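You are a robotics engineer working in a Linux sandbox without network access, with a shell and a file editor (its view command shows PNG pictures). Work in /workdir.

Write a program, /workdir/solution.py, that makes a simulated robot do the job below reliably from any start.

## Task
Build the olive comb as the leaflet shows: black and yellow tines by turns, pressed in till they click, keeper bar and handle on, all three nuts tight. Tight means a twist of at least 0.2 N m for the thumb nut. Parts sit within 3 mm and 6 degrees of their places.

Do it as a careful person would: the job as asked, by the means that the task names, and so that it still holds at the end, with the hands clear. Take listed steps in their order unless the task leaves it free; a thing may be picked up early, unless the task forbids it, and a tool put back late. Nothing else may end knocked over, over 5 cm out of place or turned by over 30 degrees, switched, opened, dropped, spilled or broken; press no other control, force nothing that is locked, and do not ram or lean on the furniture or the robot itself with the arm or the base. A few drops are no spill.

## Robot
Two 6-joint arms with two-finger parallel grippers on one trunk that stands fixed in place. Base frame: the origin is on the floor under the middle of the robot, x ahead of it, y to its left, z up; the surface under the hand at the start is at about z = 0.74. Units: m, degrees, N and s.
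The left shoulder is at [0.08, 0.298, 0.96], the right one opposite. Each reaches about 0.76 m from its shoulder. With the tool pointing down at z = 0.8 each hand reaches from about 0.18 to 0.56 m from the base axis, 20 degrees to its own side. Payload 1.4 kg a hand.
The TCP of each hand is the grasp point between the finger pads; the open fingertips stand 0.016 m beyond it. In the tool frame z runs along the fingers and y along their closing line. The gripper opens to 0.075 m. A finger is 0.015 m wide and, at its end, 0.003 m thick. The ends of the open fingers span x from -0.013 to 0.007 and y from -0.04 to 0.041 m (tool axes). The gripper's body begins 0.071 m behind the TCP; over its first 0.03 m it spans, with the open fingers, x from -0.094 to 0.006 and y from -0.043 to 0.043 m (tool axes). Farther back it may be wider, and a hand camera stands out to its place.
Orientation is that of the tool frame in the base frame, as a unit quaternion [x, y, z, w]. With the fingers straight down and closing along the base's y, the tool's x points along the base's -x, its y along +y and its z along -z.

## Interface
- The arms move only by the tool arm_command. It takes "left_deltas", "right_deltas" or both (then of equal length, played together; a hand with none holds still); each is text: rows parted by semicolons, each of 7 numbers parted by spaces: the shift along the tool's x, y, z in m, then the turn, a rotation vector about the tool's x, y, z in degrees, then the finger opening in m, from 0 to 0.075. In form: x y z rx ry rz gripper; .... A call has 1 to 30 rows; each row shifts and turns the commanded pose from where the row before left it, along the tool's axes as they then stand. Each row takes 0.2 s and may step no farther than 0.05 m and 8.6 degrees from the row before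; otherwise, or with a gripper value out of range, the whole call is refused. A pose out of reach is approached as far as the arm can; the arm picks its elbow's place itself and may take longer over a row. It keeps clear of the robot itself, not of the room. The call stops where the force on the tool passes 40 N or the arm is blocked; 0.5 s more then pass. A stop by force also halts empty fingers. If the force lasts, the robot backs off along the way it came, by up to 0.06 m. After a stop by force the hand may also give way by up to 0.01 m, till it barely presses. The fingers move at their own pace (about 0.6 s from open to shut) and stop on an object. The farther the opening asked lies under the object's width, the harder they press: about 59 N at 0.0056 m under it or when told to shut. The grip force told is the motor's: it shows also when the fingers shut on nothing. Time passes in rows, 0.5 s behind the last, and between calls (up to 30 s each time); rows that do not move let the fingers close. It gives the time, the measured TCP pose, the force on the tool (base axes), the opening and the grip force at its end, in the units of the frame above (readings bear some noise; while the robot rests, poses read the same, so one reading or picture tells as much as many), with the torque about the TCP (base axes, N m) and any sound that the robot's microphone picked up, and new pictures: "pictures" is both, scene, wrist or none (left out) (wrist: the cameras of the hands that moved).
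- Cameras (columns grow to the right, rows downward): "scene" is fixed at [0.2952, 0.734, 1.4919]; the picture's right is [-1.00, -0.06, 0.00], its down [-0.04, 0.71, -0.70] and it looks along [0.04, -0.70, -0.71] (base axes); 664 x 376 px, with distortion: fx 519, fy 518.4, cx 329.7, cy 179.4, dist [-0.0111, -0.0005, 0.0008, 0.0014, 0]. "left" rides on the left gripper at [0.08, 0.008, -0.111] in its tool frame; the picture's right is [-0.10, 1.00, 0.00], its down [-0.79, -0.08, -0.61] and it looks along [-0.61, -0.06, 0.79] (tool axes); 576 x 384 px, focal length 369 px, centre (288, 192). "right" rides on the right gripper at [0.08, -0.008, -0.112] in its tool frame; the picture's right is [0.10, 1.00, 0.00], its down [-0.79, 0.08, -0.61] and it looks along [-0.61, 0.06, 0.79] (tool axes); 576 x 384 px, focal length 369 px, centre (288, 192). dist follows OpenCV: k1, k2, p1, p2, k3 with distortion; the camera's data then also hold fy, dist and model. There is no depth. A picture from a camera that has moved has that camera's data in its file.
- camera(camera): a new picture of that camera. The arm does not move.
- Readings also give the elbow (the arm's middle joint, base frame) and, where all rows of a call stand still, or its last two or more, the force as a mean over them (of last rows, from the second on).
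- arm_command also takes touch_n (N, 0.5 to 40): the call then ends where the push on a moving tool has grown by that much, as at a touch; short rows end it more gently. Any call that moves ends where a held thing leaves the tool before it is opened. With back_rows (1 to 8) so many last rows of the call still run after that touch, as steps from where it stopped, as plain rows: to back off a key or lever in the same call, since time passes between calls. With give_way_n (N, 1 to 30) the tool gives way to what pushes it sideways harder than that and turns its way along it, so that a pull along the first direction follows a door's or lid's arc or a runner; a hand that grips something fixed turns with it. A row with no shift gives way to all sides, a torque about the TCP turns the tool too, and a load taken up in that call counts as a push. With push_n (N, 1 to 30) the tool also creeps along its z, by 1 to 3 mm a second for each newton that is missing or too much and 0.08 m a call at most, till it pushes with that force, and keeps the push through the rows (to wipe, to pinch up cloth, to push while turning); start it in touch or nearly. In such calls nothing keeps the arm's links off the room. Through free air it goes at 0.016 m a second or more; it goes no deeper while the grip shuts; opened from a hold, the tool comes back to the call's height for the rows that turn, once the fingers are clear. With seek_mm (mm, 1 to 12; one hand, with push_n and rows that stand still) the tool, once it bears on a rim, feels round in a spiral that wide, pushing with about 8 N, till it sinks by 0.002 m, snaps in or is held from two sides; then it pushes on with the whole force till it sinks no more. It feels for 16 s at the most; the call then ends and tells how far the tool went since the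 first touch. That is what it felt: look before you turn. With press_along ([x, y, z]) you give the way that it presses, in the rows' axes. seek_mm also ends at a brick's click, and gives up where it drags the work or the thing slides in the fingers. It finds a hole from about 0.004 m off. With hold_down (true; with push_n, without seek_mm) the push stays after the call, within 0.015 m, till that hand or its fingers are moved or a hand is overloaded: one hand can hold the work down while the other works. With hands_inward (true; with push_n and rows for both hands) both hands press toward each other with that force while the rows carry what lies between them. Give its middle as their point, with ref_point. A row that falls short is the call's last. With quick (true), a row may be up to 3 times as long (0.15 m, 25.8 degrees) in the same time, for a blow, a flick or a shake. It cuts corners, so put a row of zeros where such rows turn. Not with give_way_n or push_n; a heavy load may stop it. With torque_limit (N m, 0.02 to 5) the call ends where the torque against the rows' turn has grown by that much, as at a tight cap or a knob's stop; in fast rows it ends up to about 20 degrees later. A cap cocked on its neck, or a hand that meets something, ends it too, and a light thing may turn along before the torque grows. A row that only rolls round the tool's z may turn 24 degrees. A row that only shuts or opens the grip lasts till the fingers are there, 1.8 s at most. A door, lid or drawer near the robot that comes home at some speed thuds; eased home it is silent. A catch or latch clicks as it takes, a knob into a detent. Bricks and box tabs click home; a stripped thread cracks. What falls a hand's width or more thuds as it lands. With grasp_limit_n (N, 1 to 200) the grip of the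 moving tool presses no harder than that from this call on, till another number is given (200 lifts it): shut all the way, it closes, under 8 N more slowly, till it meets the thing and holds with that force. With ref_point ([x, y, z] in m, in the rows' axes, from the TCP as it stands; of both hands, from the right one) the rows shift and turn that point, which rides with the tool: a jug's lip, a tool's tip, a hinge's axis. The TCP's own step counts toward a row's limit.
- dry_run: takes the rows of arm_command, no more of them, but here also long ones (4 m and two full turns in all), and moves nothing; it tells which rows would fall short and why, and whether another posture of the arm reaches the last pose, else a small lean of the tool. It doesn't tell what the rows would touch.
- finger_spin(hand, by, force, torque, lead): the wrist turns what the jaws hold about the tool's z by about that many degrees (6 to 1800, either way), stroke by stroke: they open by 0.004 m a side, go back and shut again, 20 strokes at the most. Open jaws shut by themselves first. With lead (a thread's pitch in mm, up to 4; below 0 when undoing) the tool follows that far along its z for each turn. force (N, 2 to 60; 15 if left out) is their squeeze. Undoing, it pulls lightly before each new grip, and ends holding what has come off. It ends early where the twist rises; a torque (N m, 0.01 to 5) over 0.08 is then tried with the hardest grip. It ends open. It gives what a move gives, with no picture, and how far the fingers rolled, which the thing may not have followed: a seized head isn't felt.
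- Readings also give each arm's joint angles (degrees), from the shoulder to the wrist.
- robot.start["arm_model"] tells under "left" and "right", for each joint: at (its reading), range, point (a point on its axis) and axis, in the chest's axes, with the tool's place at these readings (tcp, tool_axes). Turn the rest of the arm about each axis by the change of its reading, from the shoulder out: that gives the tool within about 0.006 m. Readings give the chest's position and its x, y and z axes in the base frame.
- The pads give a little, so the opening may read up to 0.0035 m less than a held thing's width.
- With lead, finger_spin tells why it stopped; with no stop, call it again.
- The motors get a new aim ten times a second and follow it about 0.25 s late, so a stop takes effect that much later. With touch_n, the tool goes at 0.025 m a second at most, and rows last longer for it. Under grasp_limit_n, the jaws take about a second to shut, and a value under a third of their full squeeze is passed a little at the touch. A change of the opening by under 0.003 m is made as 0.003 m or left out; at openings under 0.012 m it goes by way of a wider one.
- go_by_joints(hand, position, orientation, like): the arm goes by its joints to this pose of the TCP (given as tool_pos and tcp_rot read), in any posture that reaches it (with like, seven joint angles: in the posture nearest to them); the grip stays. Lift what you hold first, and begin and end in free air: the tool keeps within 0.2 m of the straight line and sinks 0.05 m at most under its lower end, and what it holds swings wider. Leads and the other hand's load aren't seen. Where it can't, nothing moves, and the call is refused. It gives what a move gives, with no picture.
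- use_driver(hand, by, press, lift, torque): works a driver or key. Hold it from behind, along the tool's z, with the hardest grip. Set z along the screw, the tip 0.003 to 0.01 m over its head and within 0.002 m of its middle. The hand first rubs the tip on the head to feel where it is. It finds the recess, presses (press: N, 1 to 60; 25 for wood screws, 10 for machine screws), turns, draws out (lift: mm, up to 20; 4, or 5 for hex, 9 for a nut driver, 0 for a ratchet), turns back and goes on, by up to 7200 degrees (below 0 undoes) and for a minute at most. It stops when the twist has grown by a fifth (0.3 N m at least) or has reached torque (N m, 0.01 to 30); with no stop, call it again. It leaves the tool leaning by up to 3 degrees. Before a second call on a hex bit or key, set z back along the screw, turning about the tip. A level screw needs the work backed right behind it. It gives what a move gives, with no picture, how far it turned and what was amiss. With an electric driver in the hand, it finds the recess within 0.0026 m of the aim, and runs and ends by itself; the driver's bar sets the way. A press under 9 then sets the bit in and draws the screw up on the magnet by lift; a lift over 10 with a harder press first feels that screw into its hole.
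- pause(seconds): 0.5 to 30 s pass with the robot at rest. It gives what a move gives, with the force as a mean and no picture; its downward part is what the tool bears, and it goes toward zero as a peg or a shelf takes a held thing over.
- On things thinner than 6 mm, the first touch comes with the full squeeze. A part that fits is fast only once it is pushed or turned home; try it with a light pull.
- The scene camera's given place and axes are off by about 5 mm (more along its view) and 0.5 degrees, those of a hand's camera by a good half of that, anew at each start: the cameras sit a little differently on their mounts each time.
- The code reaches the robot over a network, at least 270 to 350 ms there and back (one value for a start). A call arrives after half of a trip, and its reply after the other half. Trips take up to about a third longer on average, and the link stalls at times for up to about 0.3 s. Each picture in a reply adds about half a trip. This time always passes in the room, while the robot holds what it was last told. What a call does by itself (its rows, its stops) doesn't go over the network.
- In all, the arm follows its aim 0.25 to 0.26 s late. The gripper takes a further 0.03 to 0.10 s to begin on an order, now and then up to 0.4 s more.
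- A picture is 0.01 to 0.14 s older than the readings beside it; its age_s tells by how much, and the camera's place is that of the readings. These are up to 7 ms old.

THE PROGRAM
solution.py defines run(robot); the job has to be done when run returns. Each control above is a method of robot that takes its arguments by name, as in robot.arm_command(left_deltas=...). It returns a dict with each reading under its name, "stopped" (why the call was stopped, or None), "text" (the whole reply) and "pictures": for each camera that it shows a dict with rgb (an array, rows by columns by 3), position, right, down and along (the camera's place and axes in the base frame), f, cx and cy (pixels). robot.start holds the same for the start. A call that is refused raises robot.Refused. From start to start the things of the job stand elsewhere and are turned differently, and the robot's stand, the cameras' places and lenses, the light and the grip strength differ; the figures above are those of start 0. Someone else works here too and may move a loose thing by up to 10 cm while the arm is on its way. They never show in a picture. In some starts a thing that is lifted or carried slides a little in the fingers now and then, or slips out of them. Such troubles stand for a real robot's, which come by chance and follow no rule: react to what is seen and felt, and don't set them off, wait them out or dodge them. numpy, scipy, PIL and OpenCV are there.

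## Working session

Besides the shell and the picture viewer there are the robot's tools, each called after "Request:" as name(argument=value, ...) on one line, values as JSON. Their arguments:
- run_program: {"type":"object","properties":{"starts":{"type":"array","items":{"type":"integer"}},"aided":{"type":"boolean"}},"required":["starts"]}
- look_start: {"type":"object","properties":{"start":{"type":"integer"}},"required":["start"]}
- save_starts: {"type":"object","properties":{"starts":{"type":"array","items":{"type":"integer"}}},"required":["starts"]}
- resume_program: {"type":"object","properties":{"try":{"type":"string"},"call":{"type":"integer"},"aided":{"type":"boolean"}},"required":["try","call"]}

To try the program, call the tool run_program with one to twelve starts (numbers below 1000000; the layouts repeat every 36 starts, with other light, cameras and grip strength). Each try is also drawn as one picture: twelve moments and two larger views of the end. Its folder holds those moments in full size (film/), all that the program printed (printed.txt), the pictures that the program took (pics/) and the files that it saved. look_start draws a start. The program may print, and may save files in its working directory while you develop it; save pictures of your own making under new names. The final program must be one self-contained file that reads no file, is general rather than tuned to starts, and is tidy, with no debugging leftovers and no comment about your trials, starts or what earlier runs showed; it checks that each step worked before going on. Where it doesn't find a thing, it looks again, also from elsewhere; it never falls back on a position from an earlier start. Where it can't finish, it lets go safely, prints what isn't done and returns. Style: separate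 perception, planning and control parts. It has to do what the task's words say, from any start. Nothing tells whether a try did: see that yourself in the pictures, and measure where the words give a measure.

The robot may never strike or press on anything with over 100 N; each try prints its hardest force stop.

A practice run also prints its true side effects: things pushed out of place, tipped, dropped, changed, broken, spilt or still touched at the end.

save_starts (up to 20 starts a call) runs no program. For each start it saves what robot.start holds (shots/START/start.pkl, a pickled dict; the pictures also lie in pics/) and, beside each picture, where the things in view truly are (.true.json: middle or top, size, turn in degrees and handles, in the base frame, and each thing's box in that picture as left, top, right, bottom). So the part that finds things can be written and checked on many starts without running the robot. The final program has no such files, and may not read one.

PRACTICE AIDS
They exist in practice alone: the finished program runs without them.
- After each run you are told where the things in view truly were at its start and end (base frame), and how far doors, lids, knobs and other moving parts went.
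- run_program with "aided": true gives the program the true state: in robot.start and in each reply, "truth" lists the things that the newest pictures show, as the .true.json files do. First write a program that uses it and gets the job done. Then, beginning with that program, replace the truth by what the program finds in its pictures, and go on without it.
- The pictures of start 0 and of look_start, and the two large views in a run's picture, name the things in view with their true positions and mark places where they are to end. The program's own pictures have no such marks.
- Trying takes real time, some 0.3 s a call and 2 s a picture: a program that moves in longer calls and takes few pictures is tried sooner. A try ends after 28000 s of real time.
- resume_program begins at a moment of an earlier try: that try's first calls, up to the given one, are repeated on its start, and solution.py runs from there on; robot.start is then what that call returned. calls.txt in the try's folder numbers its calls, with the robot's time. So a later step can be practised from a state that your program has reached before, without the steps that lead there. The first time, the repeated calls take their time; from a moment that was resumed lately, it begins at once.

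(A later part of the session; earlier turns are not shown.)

```bash
cd /workdir && cat src/c_perception.py
```

```text
# =============================================================================================
# Perception: pictures
# =============================================================================================

def ramp(values, low, high):
    return np.clip((values - low) / (high - low), 0, 1)


def sample(image, pixels):
    """The image at a two-dimensional array of pixel places."""
    pixels = pixels.astype(np.float32)
    return cv2.remap(image, pixels[..., 0], pixels[..., 1], cv2.INTER_LINEAR,
                     borderMode=cv2.BORDER_REPLICATE)


class View:
    """One picture, with a map for each look and a mask of what the camera's own hand hides."""

    def __init__(self, camera, picture):
        self.camera = camera
        self.focal = np.array([picture["f"], picture.get("fy", picture["f"])])
        self.centre = np.array([picture["cx"], picture["cy"]]) - 0.5
        rgb = np.asarray(picture["rgb"], np.float32)
        if picture.get("dist") is not None:
            lens = np.c_[np.diag([*self.focal, 1])[:, :2], [*self.centre, 1]]
            rgb = cv2.undistort(rgb, lens, np.asarray(picture["dist"], float))
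        self.rgb = cv2.GaussianBlur(rgb, (0, 0), 0.6)
        self.hidden = np.zeros(rgb.shape[:2], np.uint8)
        self.colour = self.maps = None

    def pixels(self, points):
        """Where points, given in the camera's frame, show."""
        return points[..., :2] / np.maximum(points[..., 2:], 1e-3) * self.focal + self.centre

    def lookup(self, image, pixels, outside=0):
        """The image at the nearest pixels, and `outside` near and beyond its rim."""
        size = np.array(image.shape[1::-1])
        inside = ((pixels > 2) & (pixels < size - 3)).all(-1)
        index = np.clip(pixels + 0.5, 0, size - 1).astype(int)
        return np.where(inside, image[index[..., 1], index[..., 0]], outside)

    def shows(self, pixels):
        return self.lookup(self.hidden, pixels, 1) == 0

    def hide_fingers(self, mount, gap):
        outline = np.vstack([[0.006, 0.033, -0.075], FINGER_OUTLINE, [-0.075, 0.002, -0.065]])
        mask = np.zeros_like(self.hidden)
        for s in (1, -1):
            finger = apply(inverse(mount), (outline + [0, gap / 2, 0]) * [1, s, 1])
            cv2.fillPoly(mask, [self.pixels(finger).round().astype(np.int32)], 1)
        mask[int(0.78 * len(mask)):] = 1
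        self.hidden = cv2.dilate(mask, np.ones((7, 7), np.uint8))

    def classify(self, eye):
        """Balance the colours on the table's top, and work out the map of each look."""
        spots = np.array(grid(np.arange(0.3, 0.75, 0.01), np.arange(-0.55, 0.45, 0.01), [TABLE_Z]))
        pixels = self.pixels(apply(inverse(eye), spots))
        pixels = pixels[self.shows(pixels)].astype(int)
        seen = self.rgb[pixels[:, 1], pixels[:, 0]]
        if len(seen) < 100:
            seen = self.rgb[::6, ::6].reshape(-1, 3)
        pale = (seen.max(1) > 85) & (seen.max(1) < 248) & (seen.min(1) > 0.5 * seen.max(1))
        self.colour = self.rgb / np.maximum(np.median(seen[pale] if pale.any() else seen, 0), 1)
        red, green, blue = cv2.split(self.colour)
        total, top = red + green + blue + 0.15, self.colour.max(2)
        redness, yellowness = (red - green) / total, (green - blue) / total
        self.maps = {
            ORANGE: ramp(redness, 0.08, 0.28),
            GREEN: ramp(-redness, 0.03, 0.17),
            YELLOW: ramp(yellowness, 0.14, 0.3) * ramp(redness, 0.2, 0.12),
            BLACK: ramp(top, 0.75, 0.3),
            METAL: ramp(-yellowness, 0.01, 0.04) * ramp(top, 0.6, 0.85),
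            WOOD: ramp(redness + yellowness, 0.02, 0.12) * ramp(redness, 0.22, 0.14),
            REDDISH: ramp(redness, 0.03, 0.11),
            BRIGHT: ramp(blue, 0, 2),
            DARK: ramp(top, 1.5, 0),
            CREASE: total / 3,
        }

    def find_edges(self, pixels, normals, looks, reach):
        """How far along its normal each expected edge shows, and whether it does at all."""
        steps = np.arange(-reach.max() - 2, reach.max() + 2.01, 0.5)
        lines = pixels[:, None] + normals[:, None] * steps[:, None]
        profile = np.zeros(lines.shape[:2])
        for look in np.unique(looks):
            profile[looks == look] = sample(self.maps[look], lines[looks == look])
        fall = -7 * gaussian_filter1d(profile, 2, axis=1, order=1, mode="nearest")
        fall[looks == CREASE] = abs(fall[looks == CREASE])
        fall *= ((fall >= np.roll(fall, 1, 1)) & (fall > np.roll(fall, -1, 1))
                 & (abs(steps) <= reach[:, None]) & self.shows(lines))
        best = (fall / (1 + (steps / reach[:, None])**2)).argmax(1)
        found = fall[np.arange(len(best)), best] > 0.15

        fine = np.arange(-2.5, 2.51, 0.25)
        places = steps[best][:, None] + fine
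        colours = sample(self.colour, pixels[:, None] + normals[:, None] * places[..., None])
        contrast = colours[:, -3:].mean(1) - colours[:, :3].mean(1)
        slope = np.clip(np.diff((colours * contrast[:, None]).sum(2), axis=1), 0, None)**2 + 1e-12
        return (slope * (places[:, 1:] - 0.125)).sum(1) / slope.sum(1), found

    def colour_score(self, eye, probes, poses):
        """How well the colours agree with a thing's probes, for each of its possible poses."""
        in_camera = (inverse(eye) @ poses).astype(np.float32)
        score = np.zeros(len(poses))
        for points, look, weight in probes:
            pixels = self.pixels(apply(in_camera, points.astype(np.float32)))
            doubt = 0.3 if weight > 0 else 0.1
            image = np.where(self.hidden, doubt, self.maps[look])
            score += weight * self.lookup(image, pixels, doubt).mean(1)
        return score / sum(weight for _, _, weight in probes if weight > 0)


def fit_mount(side, shots):
    """The camera's pose on its hand, from the outline of the fingers in (view, gap) pairs."""
    counts = [14, 8, 3, 5, 14]
    piece = np.repeat(np.arange(len(counts)), counts)
    share = np.concatenate([(np.arange(n) + 1.5) / (n + 2) for n in counts])[:, None]
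    greys = [view.rgb.mean(2) for view, _ in shots]

    def outline(error, view, gap):
        to_camera = inverse(CAMERA_MOUNT[side] @ nudge(error))
        pixels, normals = [], []
        for s in (1, -1):
            corners = view.pixels(apply(to_camera, (FINGER_OUTLINE + [0, gap / 2, 0]) * [1, s, 1]))
            along = np.diff(corners, axis=0)[piece]
            pixels.append(corners[piece] + share * along)
            normals.append(s * unit(along[:, ::-1] * [-1, 1]))
        return np.vstack(pixels), np.vstack(normals)

    def contrast(error):
        total = 0.0
        for (view, gap), grey in zip(shots, greys):
            pixels, normals = outline(error, view, gap)
            inside, outside = sample(grey, np.array([pixels - 3 * normals, pixels + 3 * normals]))
            total += np.clip(outside - inside, -50, 50).sum()
        return total

    across = np.arange(-7, 7.1, 1.0)
    error = max((np.r_[np.array(offset) * MM, 0, 0, 0]
                 for offset in grid(across, across, range(-9, 10, 3))), key=contrast)
    prior = np.diag(1 / np.array([4 * MM] * 3 + [0.25 * DEG] * 3)**2)
    for reach in (6, 5, 4, 3, 3, 3):
        steps = np.arange(-reach, reach + 0.01, 0.25)
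        stiffness, pull = prior.copy(), -prior @ error
        for (view, gap), grey in zip(shots, greys):
            pixels, normals = outline(error, view, gap)
            rise = np.diff(sample(grey, pixels[:, None] + normals[:, None] * steps[:, None]))
            crest = np.clip(rise - rise.max(1, keepdims=True) / 2, 0, None) + 1e-9
            miss = crest @ (steps[1:] - 0.125) / crest.sum(1)
            weight = (rise.max(1) > 3) / (1 + (4 * miss / reach)**2)**2
            slopes = np.array([((outline(error + step, view, gap)[0] - pixels) * normals).sum(1)
                               for step in np.eye(6) * 1e-5]) / 1e-5
            stiffness += (slopes * weight) @ slopes.T
            pull += (slopes * weight) @ miss
        error = error + np.linalg.solve(stiffness, pull)
    return CAMERA_MOUNT[side] @ nudge(error)


# =============================================================================================
# Perception: what is where
# =============================================================================================

def spread(across, up, tilt, yaw):
    """Standard deviations of a pose, given in millimetres and degrees."""
    return np.array([across * MM, across * MM, up * MM, tilt * DEG, tilt * DEG, yaw * DEG])


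# What an arm's readings may be off by: its base, its joints' zeros, its sag, its tool, a rest that
# holds only near the present posture, and the play in its first joint.
BASE, ZEROS, SAG, TOOL, LOCAL, PLAY = (slice(a, b) for a, b
                                       in itertools.pairwise((0, 6, 12, 14, 20, 26, 27)))
ARM_SPREAD = np.r_[spread(12, 6, 1, 0.3), np.array([0.5, 1, 1, 3.5, 2.5, 3, 0.1, 0.1]) * DEG,
                   spread(1.5, 1.5, 0.3, 0.3), spread(0.7, 0.7, 0.15, 0.15), 0.09 * DEG]
BACKLASH = 0.08 * DEG


@dataclass
class Edges:
    """Expected edge points, each in the frame of the thing that owns it."""
    owners: np.ndarray
    points: np.ndarray
    outward: np.ndarray
    looks: np.ndarray
    slack: np.ndarray           # pixels by which the true edge may differ from its drawing


@dataclass
class Match:
    """How many of a thing's edge points were in view, and how many of them showed."""
    expected: int = 0
    shown: int = 0

    def __add__(self, other):
        return Match(self.expected + other.expected, self.shown + other.shown)

    @property
    def share(self):
        return self.shown / max(self.expected, 1)


class World:
    """A Kalman filter over the poses of the things and the errors of arms and cameras.

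    A thing's pose counts from its parent: a hand, another thing, or None for the room.
    """

    def __init__(self, scene_picture):
        self.parent, self.place, self.block = {}, {}, {}
        self.errors = {side: np.zeros(len(ARM_SPREAD)) for side in SIDES}
        self.mount = dict(CAMERA_MOUNT)
        self.joints, self.gap = {}, {}
        self.table = None       # two corners of the part of the table that things were seen on
        size = 0
        for name in (*SIDES, "scene", *SHAPES):
            self.block[name] = size + np.arange(len(ARM_SPREAD) if name in SIDES else 6)
            size += len(self.block[name])
        self.covariance = np.zeros((size, size))
        for side in SIDES:
            self.loosen(side, ARM_SPREAD)
        axes = [scene_picture[key] for key in ("right", "down", "along")]
        self.put("scene", from_axes(axes, scene_picture["position"]), spread(5, 10, 0.5, 0.5))

    def fork(self):
        """A copy to try things on."""
        return copy.deepcopy(self)

    def adopt(self, other):
        self.__dict__.update(other.fork().__dict__)

    # ---- things

    def things(self):
        return [name for name in SHAPES if name in self.place]

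    def loose_parts(self):
        """The parts that lie about, and have still to go onto the head."""
        return [name for name in self.things()
                if self.parent[name] is None and name not in ("head", "rack", "leaflet")]

    def family(self, name):
        """The thing, or hand, and all that rides on it."""
        riders = [other for other in self.things() if self.parent[other] == name]
        return [name] + [member for rider in riders for member in self.family(rider)]

    def put(self, name, place, deviations=np.zeros(6), parent=None):
        self.parent[name], self.place[name] = parent, place
        self.covariance[self.block[name]] = self.covariance[:, self.block[name]] = 0
        self.loosen(name, deviations)

    def loosen(self, name, deviations):
        block = self.block[name]
        self.covariance[block, block] += deviations**2

    def loosen_about(self, name, frame, deviations):
        """Allow for shifts along, and turns about, the axes of a frame in the room."""
        slopes = np.linalg.solve(frame_twists(self.pose(name)), frame_twists(frame)) * deviations
        self.covariance[np.ix_(self.block[name], self.block[name])] += slopes @ slopes.T

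    def jostle(self, name, deviations):
        """Allow for shifts and turns of a thing on the table."""
        self.loosen_about(name, shift(*self.pose(name)[:3, 3]),
                          deviations * [1, 1, 1, 1, 1, name not in NUTS])

    def clasp(self, name, side, hold, deviations):
        """Let a thing ride in a hand, whose pads centre it and square it to their faces."""
        off = self.relative(name, side) @ hold
        in_hand = shift(off[0, 3], 0, off[2, 3]) @ turn(y=rotation_vector(off)[1]) @ inverse(hold)
        self.put(name, in_hand, parent=side)
        self.loosen_about(name, self.pose(side), deviations)

    def held(self, side):
        """The thing in a hand, or None."""
        return next((name for name in self.things() if self.parent[name] == side), None)

    def forget(self, name):
        for member in self.family(name):
            self.place.pop(member, None)
            self.parent.pop(member, None)

    def pose(self, name):
        """The pose of a thing, or of a hand's tool, in the room."""
        if name is None:
            return np.eye(4)
        if name in SIDES:
            return self.arm_frames(name, self.joints[name])[-1]
        return self.pose(self.parent[name]) @ self.place[name]

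    def relative(self, name, frame):
        return inverse(self.pose(frame)) @ self.pose(name)

    def shape(self, name):
        return hand_shape(round(self.gap[name] / MM)) if name in SIDES else SHAPES[name]

    def eye(self, camera):
        return self.pose(camera) @ self.mount.get(camera, np.eye(4))

    # ---- arms

    def read_arm(self, side, joints, gap):
        """Take an arm's new reading; the farther it has moved, the less its local errors hold."""
        moved = joints - self.joints.get(side, joints)
        self.joints[side], self.gap[side] = joints, gap
        self.fade(side, LOCAL, 0.98 * np.exp(-length(moved) / 0.6), 0)
        self.fade(side, PLAY, np.exp(-abs(moved[0]) / (3 * BACKLASH)),
                  -BACKLASH * np.sign(moved[0]))

    def fade(self, side, part, keep, towards):
        block = self.block[side][part]
        self.errors[side][part] = keep * self.errors[side][part] + (1 - keep) * towards
        self.covariance[block] *= keep
        self.covariance[:, block] *= keep
        self.covariance[block, block] += (1 - keep**2) * ARM_SPREAD[part]**2

    def joint_errors(self, side, joints):
        out = np.zeros_like(joints) + self.errors[side][ZEROS]
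        out[..., :1] += self.errors[side][PLAY]
        out[..., 1:3] += self.errors[side][SAG] * sag_loads(joints)
        return out

    def arm_frames(self, side, joints):
        """Where the links and the tool truly are when the joints read like this."""
        errors = self.errors[side]
        frames = link_frames(joints + self.joint_errors(side, joints))
        frames[-1] = frames[-1] @ nudge(errors[TOOL] + errors[LOCAL])
        return ARM_BASE[side] @ nudge(errors[BASE]) @ frames

    def joints_for(self, side, tools):
        """The readings at which the tool truly has these poses, and the reach left over."""
        errors = self.errors[side]
        joints, spare = solve_joints(inverse(ARM_BASE[side] @ nudge(errors[BASE])) @ tools
                                     @ inverse(nudge(errors[TOOL] + errors[LOCAL])))
        return joints - self.joint_errors(side, joints - errors[ZEROS]), spare

    # ---- filtering

    def twists(self, name):
        """How a thing or hand moves in the room with each entry of the state (6 x n)."""
        if name is None:
            return np.zeros((6, len(self.covariance)))
        if name not in SIDES:
            out = self.twists(self.parent[name])
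            out[:, self.block[name]] = frame_twists(self.pose(name))
            return out
        frames = self.arm_frames(name, self.joints[name])
        hinges, tool = joint_twists(frames), frame_twists(frames[-1])
        out = self.twists(None)
        out[:, self.block[name]] = np.hstack([
            frame_twists(ARM_BASE[name] @ shift(*self.errors[name][:3])), hinges,
            hinges[:, 1:3] * sag_loads(self.joints[name]), tool, tool, hinges[:, :1]])
        return out

    def correct(self, change):
        for side in SIDES:
            self.errors[side] = self.errors[side] + change[self.block[side]]
        for name in self.place:
            self.place[name] = self.place[name] @ nudge(change[self.block[name]])

    def expected_edges(self, view, names):
        """The edge points of these things that nothing hides from the view."""
        eye = self.eye(view.camera)
        spacing = (2.5 if view.camera == "scene" else 4) / view.focal[0]
        parts = []
        for name in names:
            frame, shape = self.pose(name), SHAPES[name]
            points, outward, edges = shape.outline((inverse(frame) @ eye)[:3, 3], spacing)
            parts.append((np.full(len(points), name), points, outward, shape.looks[edges],
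                          shape.is_loop[edges], apply(frame, points), outward @ frame[:3, :3].T))
        columns = [np.concatenate(column) for column in zip(*parts)]
        keep = view.shows(view.pixels(apply(inverse(eye), columns[5])))
        owners, points, outward, looks, is_loop, spots, ways = (c[keep] for c in columns)
        keep = np.ones(len(spots), bool)
        distance = length(spots - eye[:3, 3])
        bodies = [(name, inverse(self.pose(name))) for name in (*self.things(), *SIDES)
                  if name != view.camera]
        for pixels in (0.3, 2.5):
            aside = pixels * distance / view.focal[0]
            beside = spots + ways * aside[:, None]
            for name, to_body in bodies:
                share, look = self.shape(name).cast((to_body @ eye)[:3, 3], apply(to_body, beside))
                allowed = np.where(is_loop & (owners == name), 5 * MM + 2 * aside, MM + aside)
                keep &= (1 - share) * distance < allowed
                dark_on_dark = (looks == BLACK) & (name in SIDES)
                keep &= np.isinf(share) | ~((look == looks) | dark_on_dark)
        slack = np.where(looks == GREEN, NUT_LOBES, 0.15 * MM) * view.focal[0] / distance
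        return Edges(owners[keep], points[keep], outward[keep], looks[keep], slack[keep])

    def project(self, view, edges):
        """The edges' pixels and normals, and how the state moves them along these normals."""
        eye = self.eye(view.camera)
        spots, ways = np.zeros_like(edges.points), np.zeros_like(edges.points)
        groups = [(str(name), edges.owners == name) for name in np.unique(edges.owners)]
        for name, own in groups:
            frame = self.pose(name)
            spots[own] = apply(frame, edges.points[own])
            ways[own] = edges.outward[own] @ frame[:3, :3].T
        seen = apply(inverse(eye), spots)
        normals = unit((ways @ eye[:3, :3])[:, :2])
        pulls = np.c_[normals, -(normals * seen[:, :2]).sum(1) / seen[:, 2]]
        pulls = (pulls * view.focal[0] / seen[:, 2:]) @ eye[:3, :3].T
        wrenches = np.c_[pulls, np.cross(spots, pulls)]
        slopes, of_camera = np.zeros((len(spots), len(self.covariance))), self.twists(view.camera)
        for name, own in groups:
            slopes[own] = wrenches[own] @ (self.twists(name) - of_camera)
        return view.pixels(seen), normals, slopes

    def absorb(self, slopes, misses, weights, so_far):
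        """One step of the iterated update. Returns the whole change and the covariance after it."""
        weighted = slopes.T * weights
        after = np.linalg.solve(np.eye(len(so_far)) + self.covariance @ (weighted @ slopes),
                                self.covariance)
        total = after @ (weighted @ (misses + slopes @ so_far))
        self.correct(total - so_far)
        return total, (after + after.T) / 2

    def fit(self, view, names, like=None):
        """Update the state from the edges of these things. Returns a Match for each of them.

        With `like`, another world, the search for the edges begins where that one has them.
        """
        matches = {name: Match() for name in names}
        change = np.zeros(len(self.covariance))
        edges = (like or self).expected_edges(view, names)
        if len(edges.points) < 8:
            return matches
        if like:
            goal = like.project(view, edges)[0]
            for _ in range(3):
                pixels, normals, slopes = self.project(view, edges)
                change, _ = self.absorb(slopes, ((goal - pixels) * normals).sum(1),
                                        np.full(len(goal), 0.3 / len(goal)), change)
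        pixels, normals, slopes = self.project(view, edges)
        doubt = np.sqrt(((slopes @ self.covariance) * slopes).sum(1).clip(0))
        widest = np.clip(3 * doubt, 3, 6 if view.camera == "scene" else 22)
        for stage, share in enumerate((1, 0.7, 0.4, 0.22, 0.1, 0)):
            if stage == 3:
                edges, old = self.expected_edges(view, names), edges
                if len(edges.points) < 8:
                    return matches
                of_thing = {name: widest[old.owners == name].max(initial=3) for name in names}
                widest = np.array([of_thing[name] for name in edges.owners])
                pixels, normals, slopes = self.project(view, edges)
            reach = 1.8 + 1.5 * edges.slack + (widest - 2) * share
            offsets, found = view.find_edges(pixels, normals, edges.looks, reach)
            found &= (reach < 9) | ~np.isin(edges.looks, (CREASE, DARK))    # these come in rows
            goal = pixels + normals * offsets[:, None]
            for softness in (0.7, 0.4, 0.3):
                misses = ((goal - pixels) * normals).sum(1)
                weights = found / (1 + (misses / (softness * reach))**2)**2 / (0.6 * reach)**2
                change, after = self.absorb(slopes, misses, weights, change)
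                pixels, normals, slopes = self.project(view, edges)
        self.covariance = after
        shown = found & (abs(((goal - pixels) * normals).sum(1)) < 1 + edges.slack)
        for name in names:
            own = edges.owners == name
            matches[name] = Match(int(own.sum()), int(shown[own].sum()))
        return matches


# =============================================================================================
# Perception: finding things
# =============================================================================================

WORK_AREA = ((0.15, 0.9), (-0.8, 0.65))
JUST_FOUND = spread(40, 0.1, 0.02, 15)
NUDGED = spread(8, 0, 0, 4)
TOUCHED = spread(1.5, 0, 0, 0.6)
SEATED = spread(0.3, 0.2, 0.3, 0)
GRIPPED = np.array([0.7 * MM, 0.2 * MM, 0.7 * MM, 0.3 * DEG, 0.8 * DEG, 0.3 * DEG])
SLID = np.array([4 * MM, 0, 4 * MM, 0, 8 * DEG, 0])


def probes_of(world, name):
    """The colour probes of a thing and its riders, in the thing's frame."""
    return [(apply(world.relative(member, name), points), look, weight)
            for member in world.family(name) for points, look, weight in SHAPES[member].probes]


def likely_poses(world, view, name, area, count):
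    """The poses on the table, within an area, at which the colours speak for the thing."""
    eye, probes = world.eye(view.camera), probes_of(world, name)
    (points, look, _), lying = probes[0], LYING[name]
    step = 4 * MM if name in TINES else 8 * MM
    middle = apply(lying, points).mean(0)
    spots = np.array(grid(np.arange(*area[0], step), np.arange(*area[1], step),
                          [TABLE_Z + middle[2]]))
    strength = view.lookup(cv2.dilate(np.maximum(view.maps[look], 0.45 * view.hidden),
                                      np.ones((5, 5))), view.pixels(apply(inverse(eye), spots)))
    order = np.argsort(-strength)[:2500]
    spots = spots[order[strength[order] > 0.4]]
    if not len(spots):
        return []
    yaw_step = (360 if name in NUTS else 6) * DEG
    about_middle = shift(-middle[0], -middle[1]) @ lying

    def score(places):
        return view.colour_score(eye, probes, on_table(*places.T) @ about_middle)

    places = np.array([(x, y, yaw) for x, y, _ in spots for yaw in np.arange(0, 6.28, yaw_step)])
    scores = score(places)
    steps = np.array(grid(*[np.linspace(-1, 1, 5)] * 3)) * [step, step, yaw_step % (2 * np.pi)]
    found = []
    while len(found) < count and scores.max() > 0.25:
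        best = places[scores.argmax()]
        scores[(length(places[:, :2] - best[:2]) < 25 * MM)
               & (abs(wrap(places[:, 2] - best[2])) < 30 * DEG)] = -1
        for scale in (1, 0.4):
            near = score(best + scale * steps)
            best = best + scale * steps[near >= near.max() - 0.01].mean(0)
        found.append((near.max(), on_table(*best) @ about_middle))
    return sorted(found, key=lambda item: -item[0])


def fitted(world, view, name, rounds):
    """A fork of the world with a thing and its riders fitted to the view, and how they match."""
    trial = None
    for _ in range(rounds):
        like, trial = trial, world.fork()
        match = sum(trial.fit(view, trial.family(name), like).values(), Match())
    return trial, match


def is_sound(name, match):
    return match.share > (0.5 if name == "handle" else 0.62) and match.shown >= 10


def track(world, view, name):
    """Bring a thing's pose up to date, also if it was nudged or has slid in the fingers.

    Tells whether it shows about where it should, or None if too little of it is in view.
    """
    trial, match = fitted(world, view, name, 2)
    if match.share < 0.85:
        loose, parent = world.fork(), world.parent[name]
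        if parent in SIDES:
            loose.loosen_about(name, world.pose(parent), SLID)
        else:
            loose.jostle(name, NUDGED)
        other, better = fitted(loose, view, name, 3)
        if better.share > match.share + 0.08:
            trial, match = other, better
    if is_sound(name, match):
        world.adopt(trial)
        return True
    return None if match.expected < 20 else False


def candidates(world, view, name, area):
    """Likely poses of a thing on the table, but for those that another nut takes up."""
    taken = [world.pose(nut)[:2, 3] for nut in NUTS
             if name in NUTS and nut != name and nut in world.place]
    return [place for score, place in likely_poses(world, view, name, area, 3 + len(taken))
            if score > (0.7 if name in NUTS else 0.5)
            and all(length(place[:2, 3] - spot) > 22 * MM for spot in taken)]


def recognise(world, view, name, near):
    """Search the view for a thing that lies on the table somewhere near a spot."""
    area = [(middle - 0.14, middle + 0.14) for middle in near[:2]]
    for place in candidates(world, view, name, area):
        trial = world.fork()
        trial.put(name, place)
        trial.jostle(name, JUST_FOUND)
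        trial, match = fitted(trial, view, name, 3)
        if is_sound(name, match):
            world.adopt(trial)
            return True
    return False


def find_leaflet(world, view):
    """Note the leaflet, which faces the robot from behind the head, to keep clear of it."""
    world.put("leaflet", np.eye(4))
    area = ((world.pose("head")[0, 3], 1.1), WORK_AREA[1])
    places = [place for score, place in likely_poses(world, view, "leaflet", area, 5)
              if score > 0.4 and place[0, 1] > 0.7]
    world.forget("leaflet")
    if places:
        world.put("leaflet", places[0])
```

```bash
cd /workdir && cat src/d_planning.py src/e_grips.py
```

```text
# =============================================================================================
# Planning: reach, room and paths
# =============================================================================================

OPEN = 75 * MM
TRAVEL_Z = TABLE_Z + 130 * MM   # only the leaflet stands higher
LIFT = 20 * MM                  # a way between things begins and ends straight up by this much


def bearing(side, point):
    """The heading from an arm's base to a point."""
    return np.arctan2(point[1] - ARM_BASE[side][1, 3], point[0] - ARM_BASE[side][0, 3])


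def nearer_side(point):
    return min(SIDES, key=lambda side: length(point[:2] - ARM_BASE[side][:2, 3]))


def effort(world, side, tools, reserve=3 * MM):
    """How awkward tool poses are for an arm; infinite at its limits or near the robot's body."""
    joints, spare = world.joints_for(side, tools)
    camera = apply(tools, CAMERA_MOUNT[side][None, :3, 3])[..., 0, :]
    possible = ((spare > reserve) & ((joints > JOINT_LOW) & (joints < JOINT_HIGH)).all(-1)
                & ((camera[..., 0] > 0.19) | (camera[..., 2] > 0.95))
                & (length(camera[..., :2] - ARM_BASE[side][:2, 3]) > 0.11))
    cost = (3 * ramp(spare, 30 * MM, 0)**2 + 0.3 * (joints[..., 4] / (30 * DEG))**2
            + 0.2 * (joints[..., 5] / (60 * DEG))**2)
    return np.where(possible, cost, np.inf)


def in_reach(world, side, tools, reserve):
    return np.isfinite(effort(world, side, tools, reserve))


def obstacles(world, without=()):
    """Points on all the things but these."""
    return np.vstack([apply(world.pose(name), SHAPES[name].cloud) for name in world.things()
                      if name not in without] + [np.zeros((1, 3))])


def room(shape, frame, points, enough=15 * MM):
    """How far a shape at this pose keeps from these points, up to what is enough."""
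    local = apply(inverse(frame), points)
    near = (local > shape.corners.min(0) - enough) & (local < shape.corners.max(0) + enough)
    return shape.distance(local[near.all(1)]).min(initial=enough)


def is_clear(world, side, tools, margin=12 * MM):
    """Whether a hand and its load keep away from all other things at all these tool poses."""
    bodies = [(world.shape(name), world.relative(name, side)) for name in world.family(side)]
    points = obstacles(world, world.family(side))
    return all(room(shape, tool @ place, points) > margin
               for tool in tools for shape, place in bodies)


def raised(world, side, tool, height):
    """The tool pose lifted till hand and load are above a height, and drawn in till in reach."""
    bulk = np.vstack([apply(world.relative(name, side), world.shape(name).corners)
                      for name in world.family(side)])
    tool = shift(z=max(0, height - apply(tool, bulk)[:, 2].min())) @ tool
    inward = unit(ARM_BASE[side][:2, 3] - tool[:2, 3])
    tools = np.array([shift(*(inward * drawn * MM)) @ tool
                      for drawn in sorted(range(-120, 121, 3), key=abs)])
    return tools[in_reach(world, side, tools, 2 * MM).argmax()]


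def straight_path(world, side, start, goal):
    """The joint readings along a straight way, without those at its start."""
    way = max(length(goal[:3, 3] - start[:3, 3]),
              0.15 * length(rotation_vector(inverse(start) @ goal)))
    shares = np.linspace(0, 1, int(way / (4 * MM)) + 2)[1:]
    return world.joints_for(side, between(start, goal, shares))[0]


def travel_path(world, side, goal, least):
    """The joint readings along three legs: up, across at the lowest clear height, and down."""
    def climb(tool, height):
        top = raised(world, side, tool, height)[2, 3] - tool[2, 3]
        top = max(top, 0 if is_clear(world, side, [tool]) else LIFT)
        return [raised(world, side, shift(z=z) @ tool, 0) for z in np.linspace(0, top, 8)]

    for height in [*np.arange(least, TRAVEL_Z, 20 * MM), TRAVEL_Z, TRAVEL_Z + 60 * MM]:
        up, down = climb(world.pose(side), height), climb(goal, height)[::-1]
        ends = world.joints_for(side, np.array([up[-1], down[0]]))[0]
        count = int(abs(ends[1] - ends[0]).max() / (3 * DEG)) + 3
        across = [raised(world, side, world.arm_frames(side, joints)[-1], height)
                  for joints in np.linspace(*ends, count)]
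        if is_clear(world, side, across):
            break
    return [world.joints_for(side, np.array(leg))[0] for leg in (up[1:], across, [*down[:-1], goal])]


def paced(path, stride):
    """Postures along a path, at most a stride of the tool apart, easing in and out."""
    tools = np.array([link_frames(joints)[-1] for joints in path])
    steps = inverse(tools[:-1]) @ tools[1:]
    passed = np.r_[0, np.cumsum(np.maximum(length(steps[:, :3, 3]),
                                           0.3 * length(rotation_vector(steps))) + 1e-9)]
    for count in itertools.count(1):
        rank = np.arange(count)
        strides = stride * np.minimum(1, np.minimum(0.3 * (rank + 1), 0.1 * (count - rank)**1.5))
        if strides.sum() >= passed[-1]:
            marks = np.cumsum(strides) * passed[-1] / strides.sum()
            return np.transpose([np.interp(marks, passed, column) for column in path.T])


def viewpoints(world, side, point, distance):
    """Tool poses from which the hand's camera sees a point past the fingers, the best first."""
    sight = CAMERA_MOUNT[side] @ shift(*(unit(np.array([0, -0.3, 1])) * distance))
    tools = [shift(*point) @ leaning(bearing(side, point) + roll * DEG, lean * DEG)
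             @ shift(*-sight[:3, 3]) for roll in (0, 50, -50) for lean in (0, 12, -12, 24, 36, -24)]
    return [raised(world, side, tool, TRAVEL_Z) for tool in tools
            if in_reach(world, side, tool, 30 * MM) and tool[2, 3] > TRAVEL_Z + 20 * MM
            and is_clear(world, side, [tool])]


def stand_off(world, side, tool, back, aside=0.0):
    """A clear tool pose short of this one, from which the camera sees where the tool will go."""
    towards_base = np.sign((ARM_BASE[side][:3, 3] - tool[:3, 3]) @ tool[:3, 1])
    for distance in np.arange(back, 0.2, 15 * MM):
        off = raised(world, side, tool @ shift(y=aside * towards_base, z=-distance), 0)
        if is_clear(world, side, [off]):
            break
    return off


def parking(side):
    outward = np.sign(ARM_BASE[side][1, 3])
    return shift(0.2, outward * 0.5, 1.0) @ leaning(outward * 55 * DEG, 0)


# =============================================================================================
# Planning: grips
# =============================================================================================

TAKING, LEAVING = 16 * MM, 9 * MM       # how much wider than a thing the fingers open


@dataclass(frozen=True)
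class Step:
    """A part, its seat in the head's frame, and how far above the seat it begins to engage."""
    name: str
    seat: np.ndarray
    rise: float


class Grips:
    """The ways to hold a thing: tool poses in its frame, for each grip and each turn about its z
    that leaves the thing alike."""

    def __init__(self, turns, grips):
        self.turns = np.array([turn(z=2 * np.pi * i / turns) for i in range(turns)])
        tools, self.widths, self.costs = map(np.array, zip(*grips))
        self.tools = self.turns @ tools[:, None]


def grips_at(points, width, depth, headings, leans, best_lean=0, cost=0.0):
    """Grips whose pads meet the thing beside a point, `depth` beyond the TCP (mm, degrees)."""
    return [(shift(*np.array(point) * MM) @ leaning(heading * DEG, lean * DEG)
             @ shift(z=-depth * MM), width * MM, cost + ((lean - best_lean) / 40)**2)
            for point, heading, lean in grid(points, headings, leans)]


def tine_grips(height):
    return Grips(24, grips_at([(0, 0, height)], 9.4, 3, [0], (6, 14, 22, 30, 38, 46), 20)
                 + grips_at([(0, 0, 32)], 9.4, 14.5, [0], (56, 125, 138), 90, 2)
                 + grips_at([(0, 0, 32)], 9.4, 12.5, [0], (70, 90, 110), 90, 2)
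                 + grips_at([(0, 0, 32)], 9.4, 14.5, [0], (-42, -55), -90, 2)
                 + grips_at([(0, 0, 32)], 9.4, 12.5, [0], (-70, -90), -90, 2))


LEANS = (-10, 0, 10, 20, 30, 40, 48)
GRIPS = {
    "head": Grips(1, grips_at([(0, -73, 10)], 32, 10.5, (90, -90), LEANS)
                  + grips_at([(143, 0, 21), (-143, 0, 21)], 25, 10.5, (0, 180), LEANS, cost=1)
                  + grips_at([(143, 0, 21), (-143, 0, 21)], 31, 10.5, (90, -90), LEANS, cost=1)
                  + grips_at([(0, 0, 18.5)], 18.2, 11.5, (0, 180), (-10, 0, 10, 20, 30), cost=1)),
    "bar": Grips(2, grips_at([(0, 0, 6.5)], 24, 11.5, [0], (-6, 0, 6, 12))
                 + grips_at([(0, 0, 6.5)], 24, 14, [0], (24, 36, 46))),
    "handle": Grips(1, grips_at([(0, 22, 13), (0, 0, 13)], 26, 7, (90, -90), LEANS)),
    **dict.fromkeys(NUTS, Grips(24, grips_at([(0, 0, 11.5)], 27, 9.5, [0], LEANS, 10)
                                + grips_at([(0, 0, 12.5)], 27, 13, [0], [53], 10))),
    **{name: tine_grips(40 if colour == YELLOW else 56) for name, colour in TINES.items()},
}


def crowding(name, place, points, wider):
    """What the nearness of points and table costs each way to hold a thing: [grip, turn]."""
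    grips = GRIPS[name]
    points = np.vstack([points[length(points - place[:3, 3]) < 0.3],
                        apply(place, SHAPES[name].cloud)])
    costs = np.full(grips.tools.shape[:2], np.inf)
    for grip, tools in enumerate(place @ grips.tools):
        hand = hand_shape(round((grips.widths[grip] + wider) / MM))
        over_table = apply(tools, hand.corners)[..., 2].min(1) > TABLE_Z
        for index in np.flatnonzero(over_table & (abs(tools[:, 2, 1]) < 0.3)):
            costs[grip, index] = room(hand, tools[index], points)
    return np.where(np.isfinite(costs) & (costs > MM), 3 * ramp(costs, 8 * MM, 0)**2, np.inf)


def hold_costs(world, name, places, crowded, rise=0.0):
    """What it costs to hold a thing at these places and above them: [place, side, grip, turn]."""
    costs = np.full((len(places), len(SIDES), *crowded.shape), np.inf, np.float32)
    free = np.isfinite(crowded)
    tools = places[:, None] @ GRIPS[name].tools[free]
    own = (crowded + GRIPS[name].costs[:, None] / 2)[free]
    for index, side in enumerate(SIDES):
        costs[:, index, free] = own + np.max([effort(world, side, shift(z=z) @ tools)
                                              for z in {0.0, rise}], 0)
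    return costs


def costs_at(world, name, place, wider, rise=0.0):
    """What it costs to hold a thing at one place among the other things: [side, grip, turn]."""
    crowded = crowding(name, place, obstacles(moved(world, name, place), [name]), wider)
    return hold_costs(world, name, place[None], crowded, rise)[0]


def cheapest(costs):
    """The index of the least cost, or None if all are infinite."""
    return np.unravel_index(costs.argmin(), costs.shape) if np.isfinite(costs).any() else None


def plan_grip(world, name, target, rise=0.0):
    """The (side, grip, turn) with which to take a thing that is to go to a target, or None."""
    leaving = costs_at(world, name, target, LEAVING, rise).min(-1, keepdims=True)
    return cheapest(costs_at(world, name, world.pose(name), TAKING) + leaving)


STROKES = {8: 0.0, 4: 2.5}      # a stroke's length in turns of a nut's grips, and its cost


def stroke_costs(holding):
    """From the costs of holding a nut, those of turning it clockwise: [..., stroke]."""
    return np.stack([cost + np.max([np.roll(holding, i, -1) for i in range(count + 1)], 0)
                     for count, cost in STROKES.items()], -1)


def plan_stroke(world, name, seat):
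    """The side and the tool poses, in the nut's frame, of a stroke that turns it, or None."""
    choice = cheapest(stroke_costs(costs_at(world, name, seat, LEAVING)))
    if choice is None:
        return None
    side, grip, first, stroke = choice
    return SIDES[side], GRIPS[name].tools[grip, first - np.arange(list(STROKES)[stroke] + 1)]


# =============================================================================================
# Planning: places on the table
# =============================================================================================

FINGER_ROOM = 25 * MM


def moved(world, name, place, parent=None):
    """The world as it will be with a thing in another place."""
    then = world.fork()
    then.put(name, place, parent=parent)
    return then


def foreseen(world, station, steps):
    """The world as it will be with the head at a station and these steps done."""
    then = moved(world, "head", station)
    for step in steps:
        then.put(step.name, step.seat, parent="head")
    return then


def footprint(name, place=np.eye(4)):
    return thinned(apply(place, SHAPES[name].cloud) * [1, 1, 0], 12 * MM)


def gaps(world, names, places, points):
    """How far, seen from above, points keep from these things at each of their places."""
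    under = [footprint(name, world.pose(name)) for name in names if name in world.place]
    tree = cKDTree(np.vstack(under + [np.zeros((1, 3))])[:, :2])
    return tree.query(apply(places, points)[..., :2], distance_upper_bound=0.08)[0].min(-1)


def overhang(world, places, points):
    """How far points reach beyond what is known to be table, at each of their places."""
    spots = apply(places, points)[..., :2]
    return np.maximum(world.table[0] - spots, spots - world.table[1]).max((-1, -2))


def table_places(world, name, spacing, yaws):
    """Places all over the table at which a thing would be well supported."""
    xs, ys = (np.arange(low, high, spacing) for low, high in zip(*world.table))
    places = on_table(*np.transpose(grid(xs, ys, yaws))) @ LYING[name]
    shape = SHAPES[name]
    return places[overhang(world, places, 0.7 * footprint(name) + 0.3 * shape.centre) < 0]


def station_costs(world, places, steps):
    """The places at which the head could stand for these steps, and what each of them costs."""
    here, outline = world.pose("head"), footprint("head")
    costs = (4.0 * (places != here).any((1, 2)) + 3 * length(places[:, :2, 3] - here[:2, 3])
             + 0.5 * abs(wrap(yaw_of(places) - yaw_of(here))))
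    if world.parent["handle"] == "head" or "handle" in [step.name for step in steps]:
        outline = np.vstack([outline, footprint("handle", HANDLE_SEAT)])
        costs[overhang(world, places, apply(HANDLE_SEAT, np.array([[0, 20 * MM, 0]]))) > 0] = np.inf
    for name, least, enough in (("rack", 12 * MM, 40 * MM), ("leaflet", 20 * MM, 70 * MM)):
        gap = gaps(world, [name], places, outline)
        costs += np.where(gap > least, 2 * ramp(gap, enough, least), np.inf)
    places, costs = places[np.isfinite(costs)], costs[np.isfinite(costs)]
    for name in world.loose_parts():
        costs += 1.5 * (gaps(world, [name], places, outline) < FINGER_ROOM)

    def holding(name, seat, others, rise):
        crowded = crowding(name, here @ seat, obstacles(others, set(SHAPES) - set(
            others.family("head")) | {name}), LEAVING)
        return hold_costs(world, name, places @ seat, crowded, rise)

    for index in sorted(range(len(steps)), key=lambda i: GRIPS[steps[i].name].tools.size):
        step = steps[index]
        best = np.argsort(costs)[:min(np.isfinite(costs).sum(),
                                      2000000 // GRIPS[step.name].tools.size)]
        places, costs = places[best], costs[best]
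        held = holding(step.name, step.seat, foreseen(world, here, steps[:index]), step.rise)
        if step.name in NUTS:
            held = stroke_costs(held).min(-1)
        if world.parent[step.name] == "rack":
            taken = costs_at(world, step.name, world.pose(step.name), TAKING)
            held = (held + taken.min(-1, keepdims=True)) / 3
        costs = costs + held.min((1, 2, 3))
    taken = costs_at(world, "head", here, TAKING)
    moving = (holding("head", np.eye(4), world, 0.0) + taken).min((1, 2, 3))
    costs = costs + (places != here).any((1, 2)) * np.minimum(moving / 2, 6)
    return places[np.isfinite(costs)], costs[np.isfinite(costs)]


def stations(world, steps):
    """Places for the head, each with the first steps that it is good for; the best come first."""
    places = np.concatenate([world.pose("head")[None],
                             table_places(world, "head", 20 * MM, np.arange(0, 360, 10) * DEG)])
    breaks = [i for i, step in enumerate(steps) if step.name in ("bar", "handle") and i > 0]
    for count in sorted({len(steps), *breaks, 1}, reverse=True):
        good, costs = station_costs(world, places, steps[:count])
        for index in np.argsort(costs)[[i for i in (0, 1, 3, 8, 20, 50) if i < len(costs)]]:
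            yield good[index], steps[:count]


def halt(world, then, name, onward):
    """A free place to which a thing can go now, and from which it can go on later, or None.

    `then` is the later world, and `onward` what each side and grip will cost at the far end.
    """
    yaws = [0] if name in NUTS else np.arange(0, 360, 20) * DEG
    places = table_places(world, name, 25 * MM, yaws)
    others = set(SHAPES) - set(world.family(name))
    gap = np.min([gaps(state, others, places, SHAPES[name].cloud[::5]) for state in (world, then)],
                 0)
    places, gap = places[gap > FINGER_ROOM], gap[gap > FINGER_ROOM]
    alone = crowding(name, on_table(0, 0, 0) @ LYING[name], np.zeros((1, 3)), TAKING)
    there = hold_costs(world, name, places, alone).min(-1)
    taken = costs_at(world, name, world.pose(name), TAKING).min(-1)
    costs = ((there + taken).min((1, 2)) + (there + onward).min((1, 2))
             + 2 * ramp(gap, 80 * MM, 0) + length(places[:, :3, 3] - world.pose(name)[:3, 3]))
    for _ in range(12):
        if not np.isfinite(costs).any():
            break
        place = places[costs.argmin()]
        costs[length(places[:, :3, 3] - place[:3, 3]) < 40 * MM] += 1
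        later = costs_at(then, name, place, TAKING).min(-1) + onward
        if cheapest(later) and plan_grip(world, name, place):
            return place
    return None


def plan_arrangement(world, steps):
    """The (thing, place) moves after which as many of these steps as may be are within reach."""
    for station, served in stations(world, steps):
        moves = moves_for(world.fork(), station, served)
        if moves is not None:
            return moves
    raise Trouble(f"the {steps[0].name} cannot be brought to its place")


def moves_for(world, station, steps):
    """The moves that take the head to a station and have the parts at hand there, or None."""
    moves, names = [], [step.name for step in steps]
    for name in dict.fromkeys([names[0], *world.loose_parts()]):
        index = names.index(name) if name in names else len(names)
        then, onward = foreseen(world, station, steps[:index]), 0.0
        if name in names:
            seat = station @ steps[index].seat
            onward = costs_at(then, name, seat, LEAVING, steps[index].rise).min(-1)
            if not cheapest(onward) or (name in NUTS and not plan_stroke(then, name, seat)):
                return None
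        if world.parent[name] == "head":
            continue
        place = world.pose(name)
        at_hand = name not in names or cheapest(costs_at(then, name, place, TAKING).min(-1) + onward)
        if at_hand and gaps(then, then.family("head"), place, SHAPES[name].cloud) > 15 * MM:
            continue
        moves.append((name, halt(world, then, name, onward)))
        if moves[-1][1] is None:
            return None
        world.put(*moves[-1])
    if (station == world.pose("head")).all():
        return moves
    if not plan_grip(world, "head", station):
        onward = costs_at(world, "head", station, LEAVING).min(-1)
        moves.append(("head", halt(world, world, "head", onward)))
        if moves[-1][1] is None:
            return None
    return moves + [("head", station)]


def leaflet_steps(world):
    """The parts in the leaflet's order. Of like parts, the one nearest the head comes first."""
    def nearest_first(names):
        return sorted(names, key=lambda name: length(world.relative(name, "head")[:3, 3]))

    def onto(name, stud):
        return Step(name, shift(stud.x, stud.y, stud.seat), stud.top - stud.seat)

    steps = [Step(name, shift(x, 0, SOCKET_TOP), TINE_PEG)
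             for colour, sockets in ((YELLOW, SOCKET_X[1::2]), (BLACK, SOCKET_X[::2]))
             for name, x in zip(nearest_first(t for t in TINES if TINES[t] == colour), sockets)]
    nuts = nearest_first(NUTS)
    return [*steps, Step("bar", BAR_SEAT, SOCKET_TOP + TINE_HEIGHT[BLACK] - BAR_SEAT[2, 3]),
            *map(onto, nuts, BAR_STUDS), Step("handle", HANDLE_SEAT, HANDLE_STUD.top - 7 * MM),
            onto(nuts[-1], HANDLE_STUD)]
```

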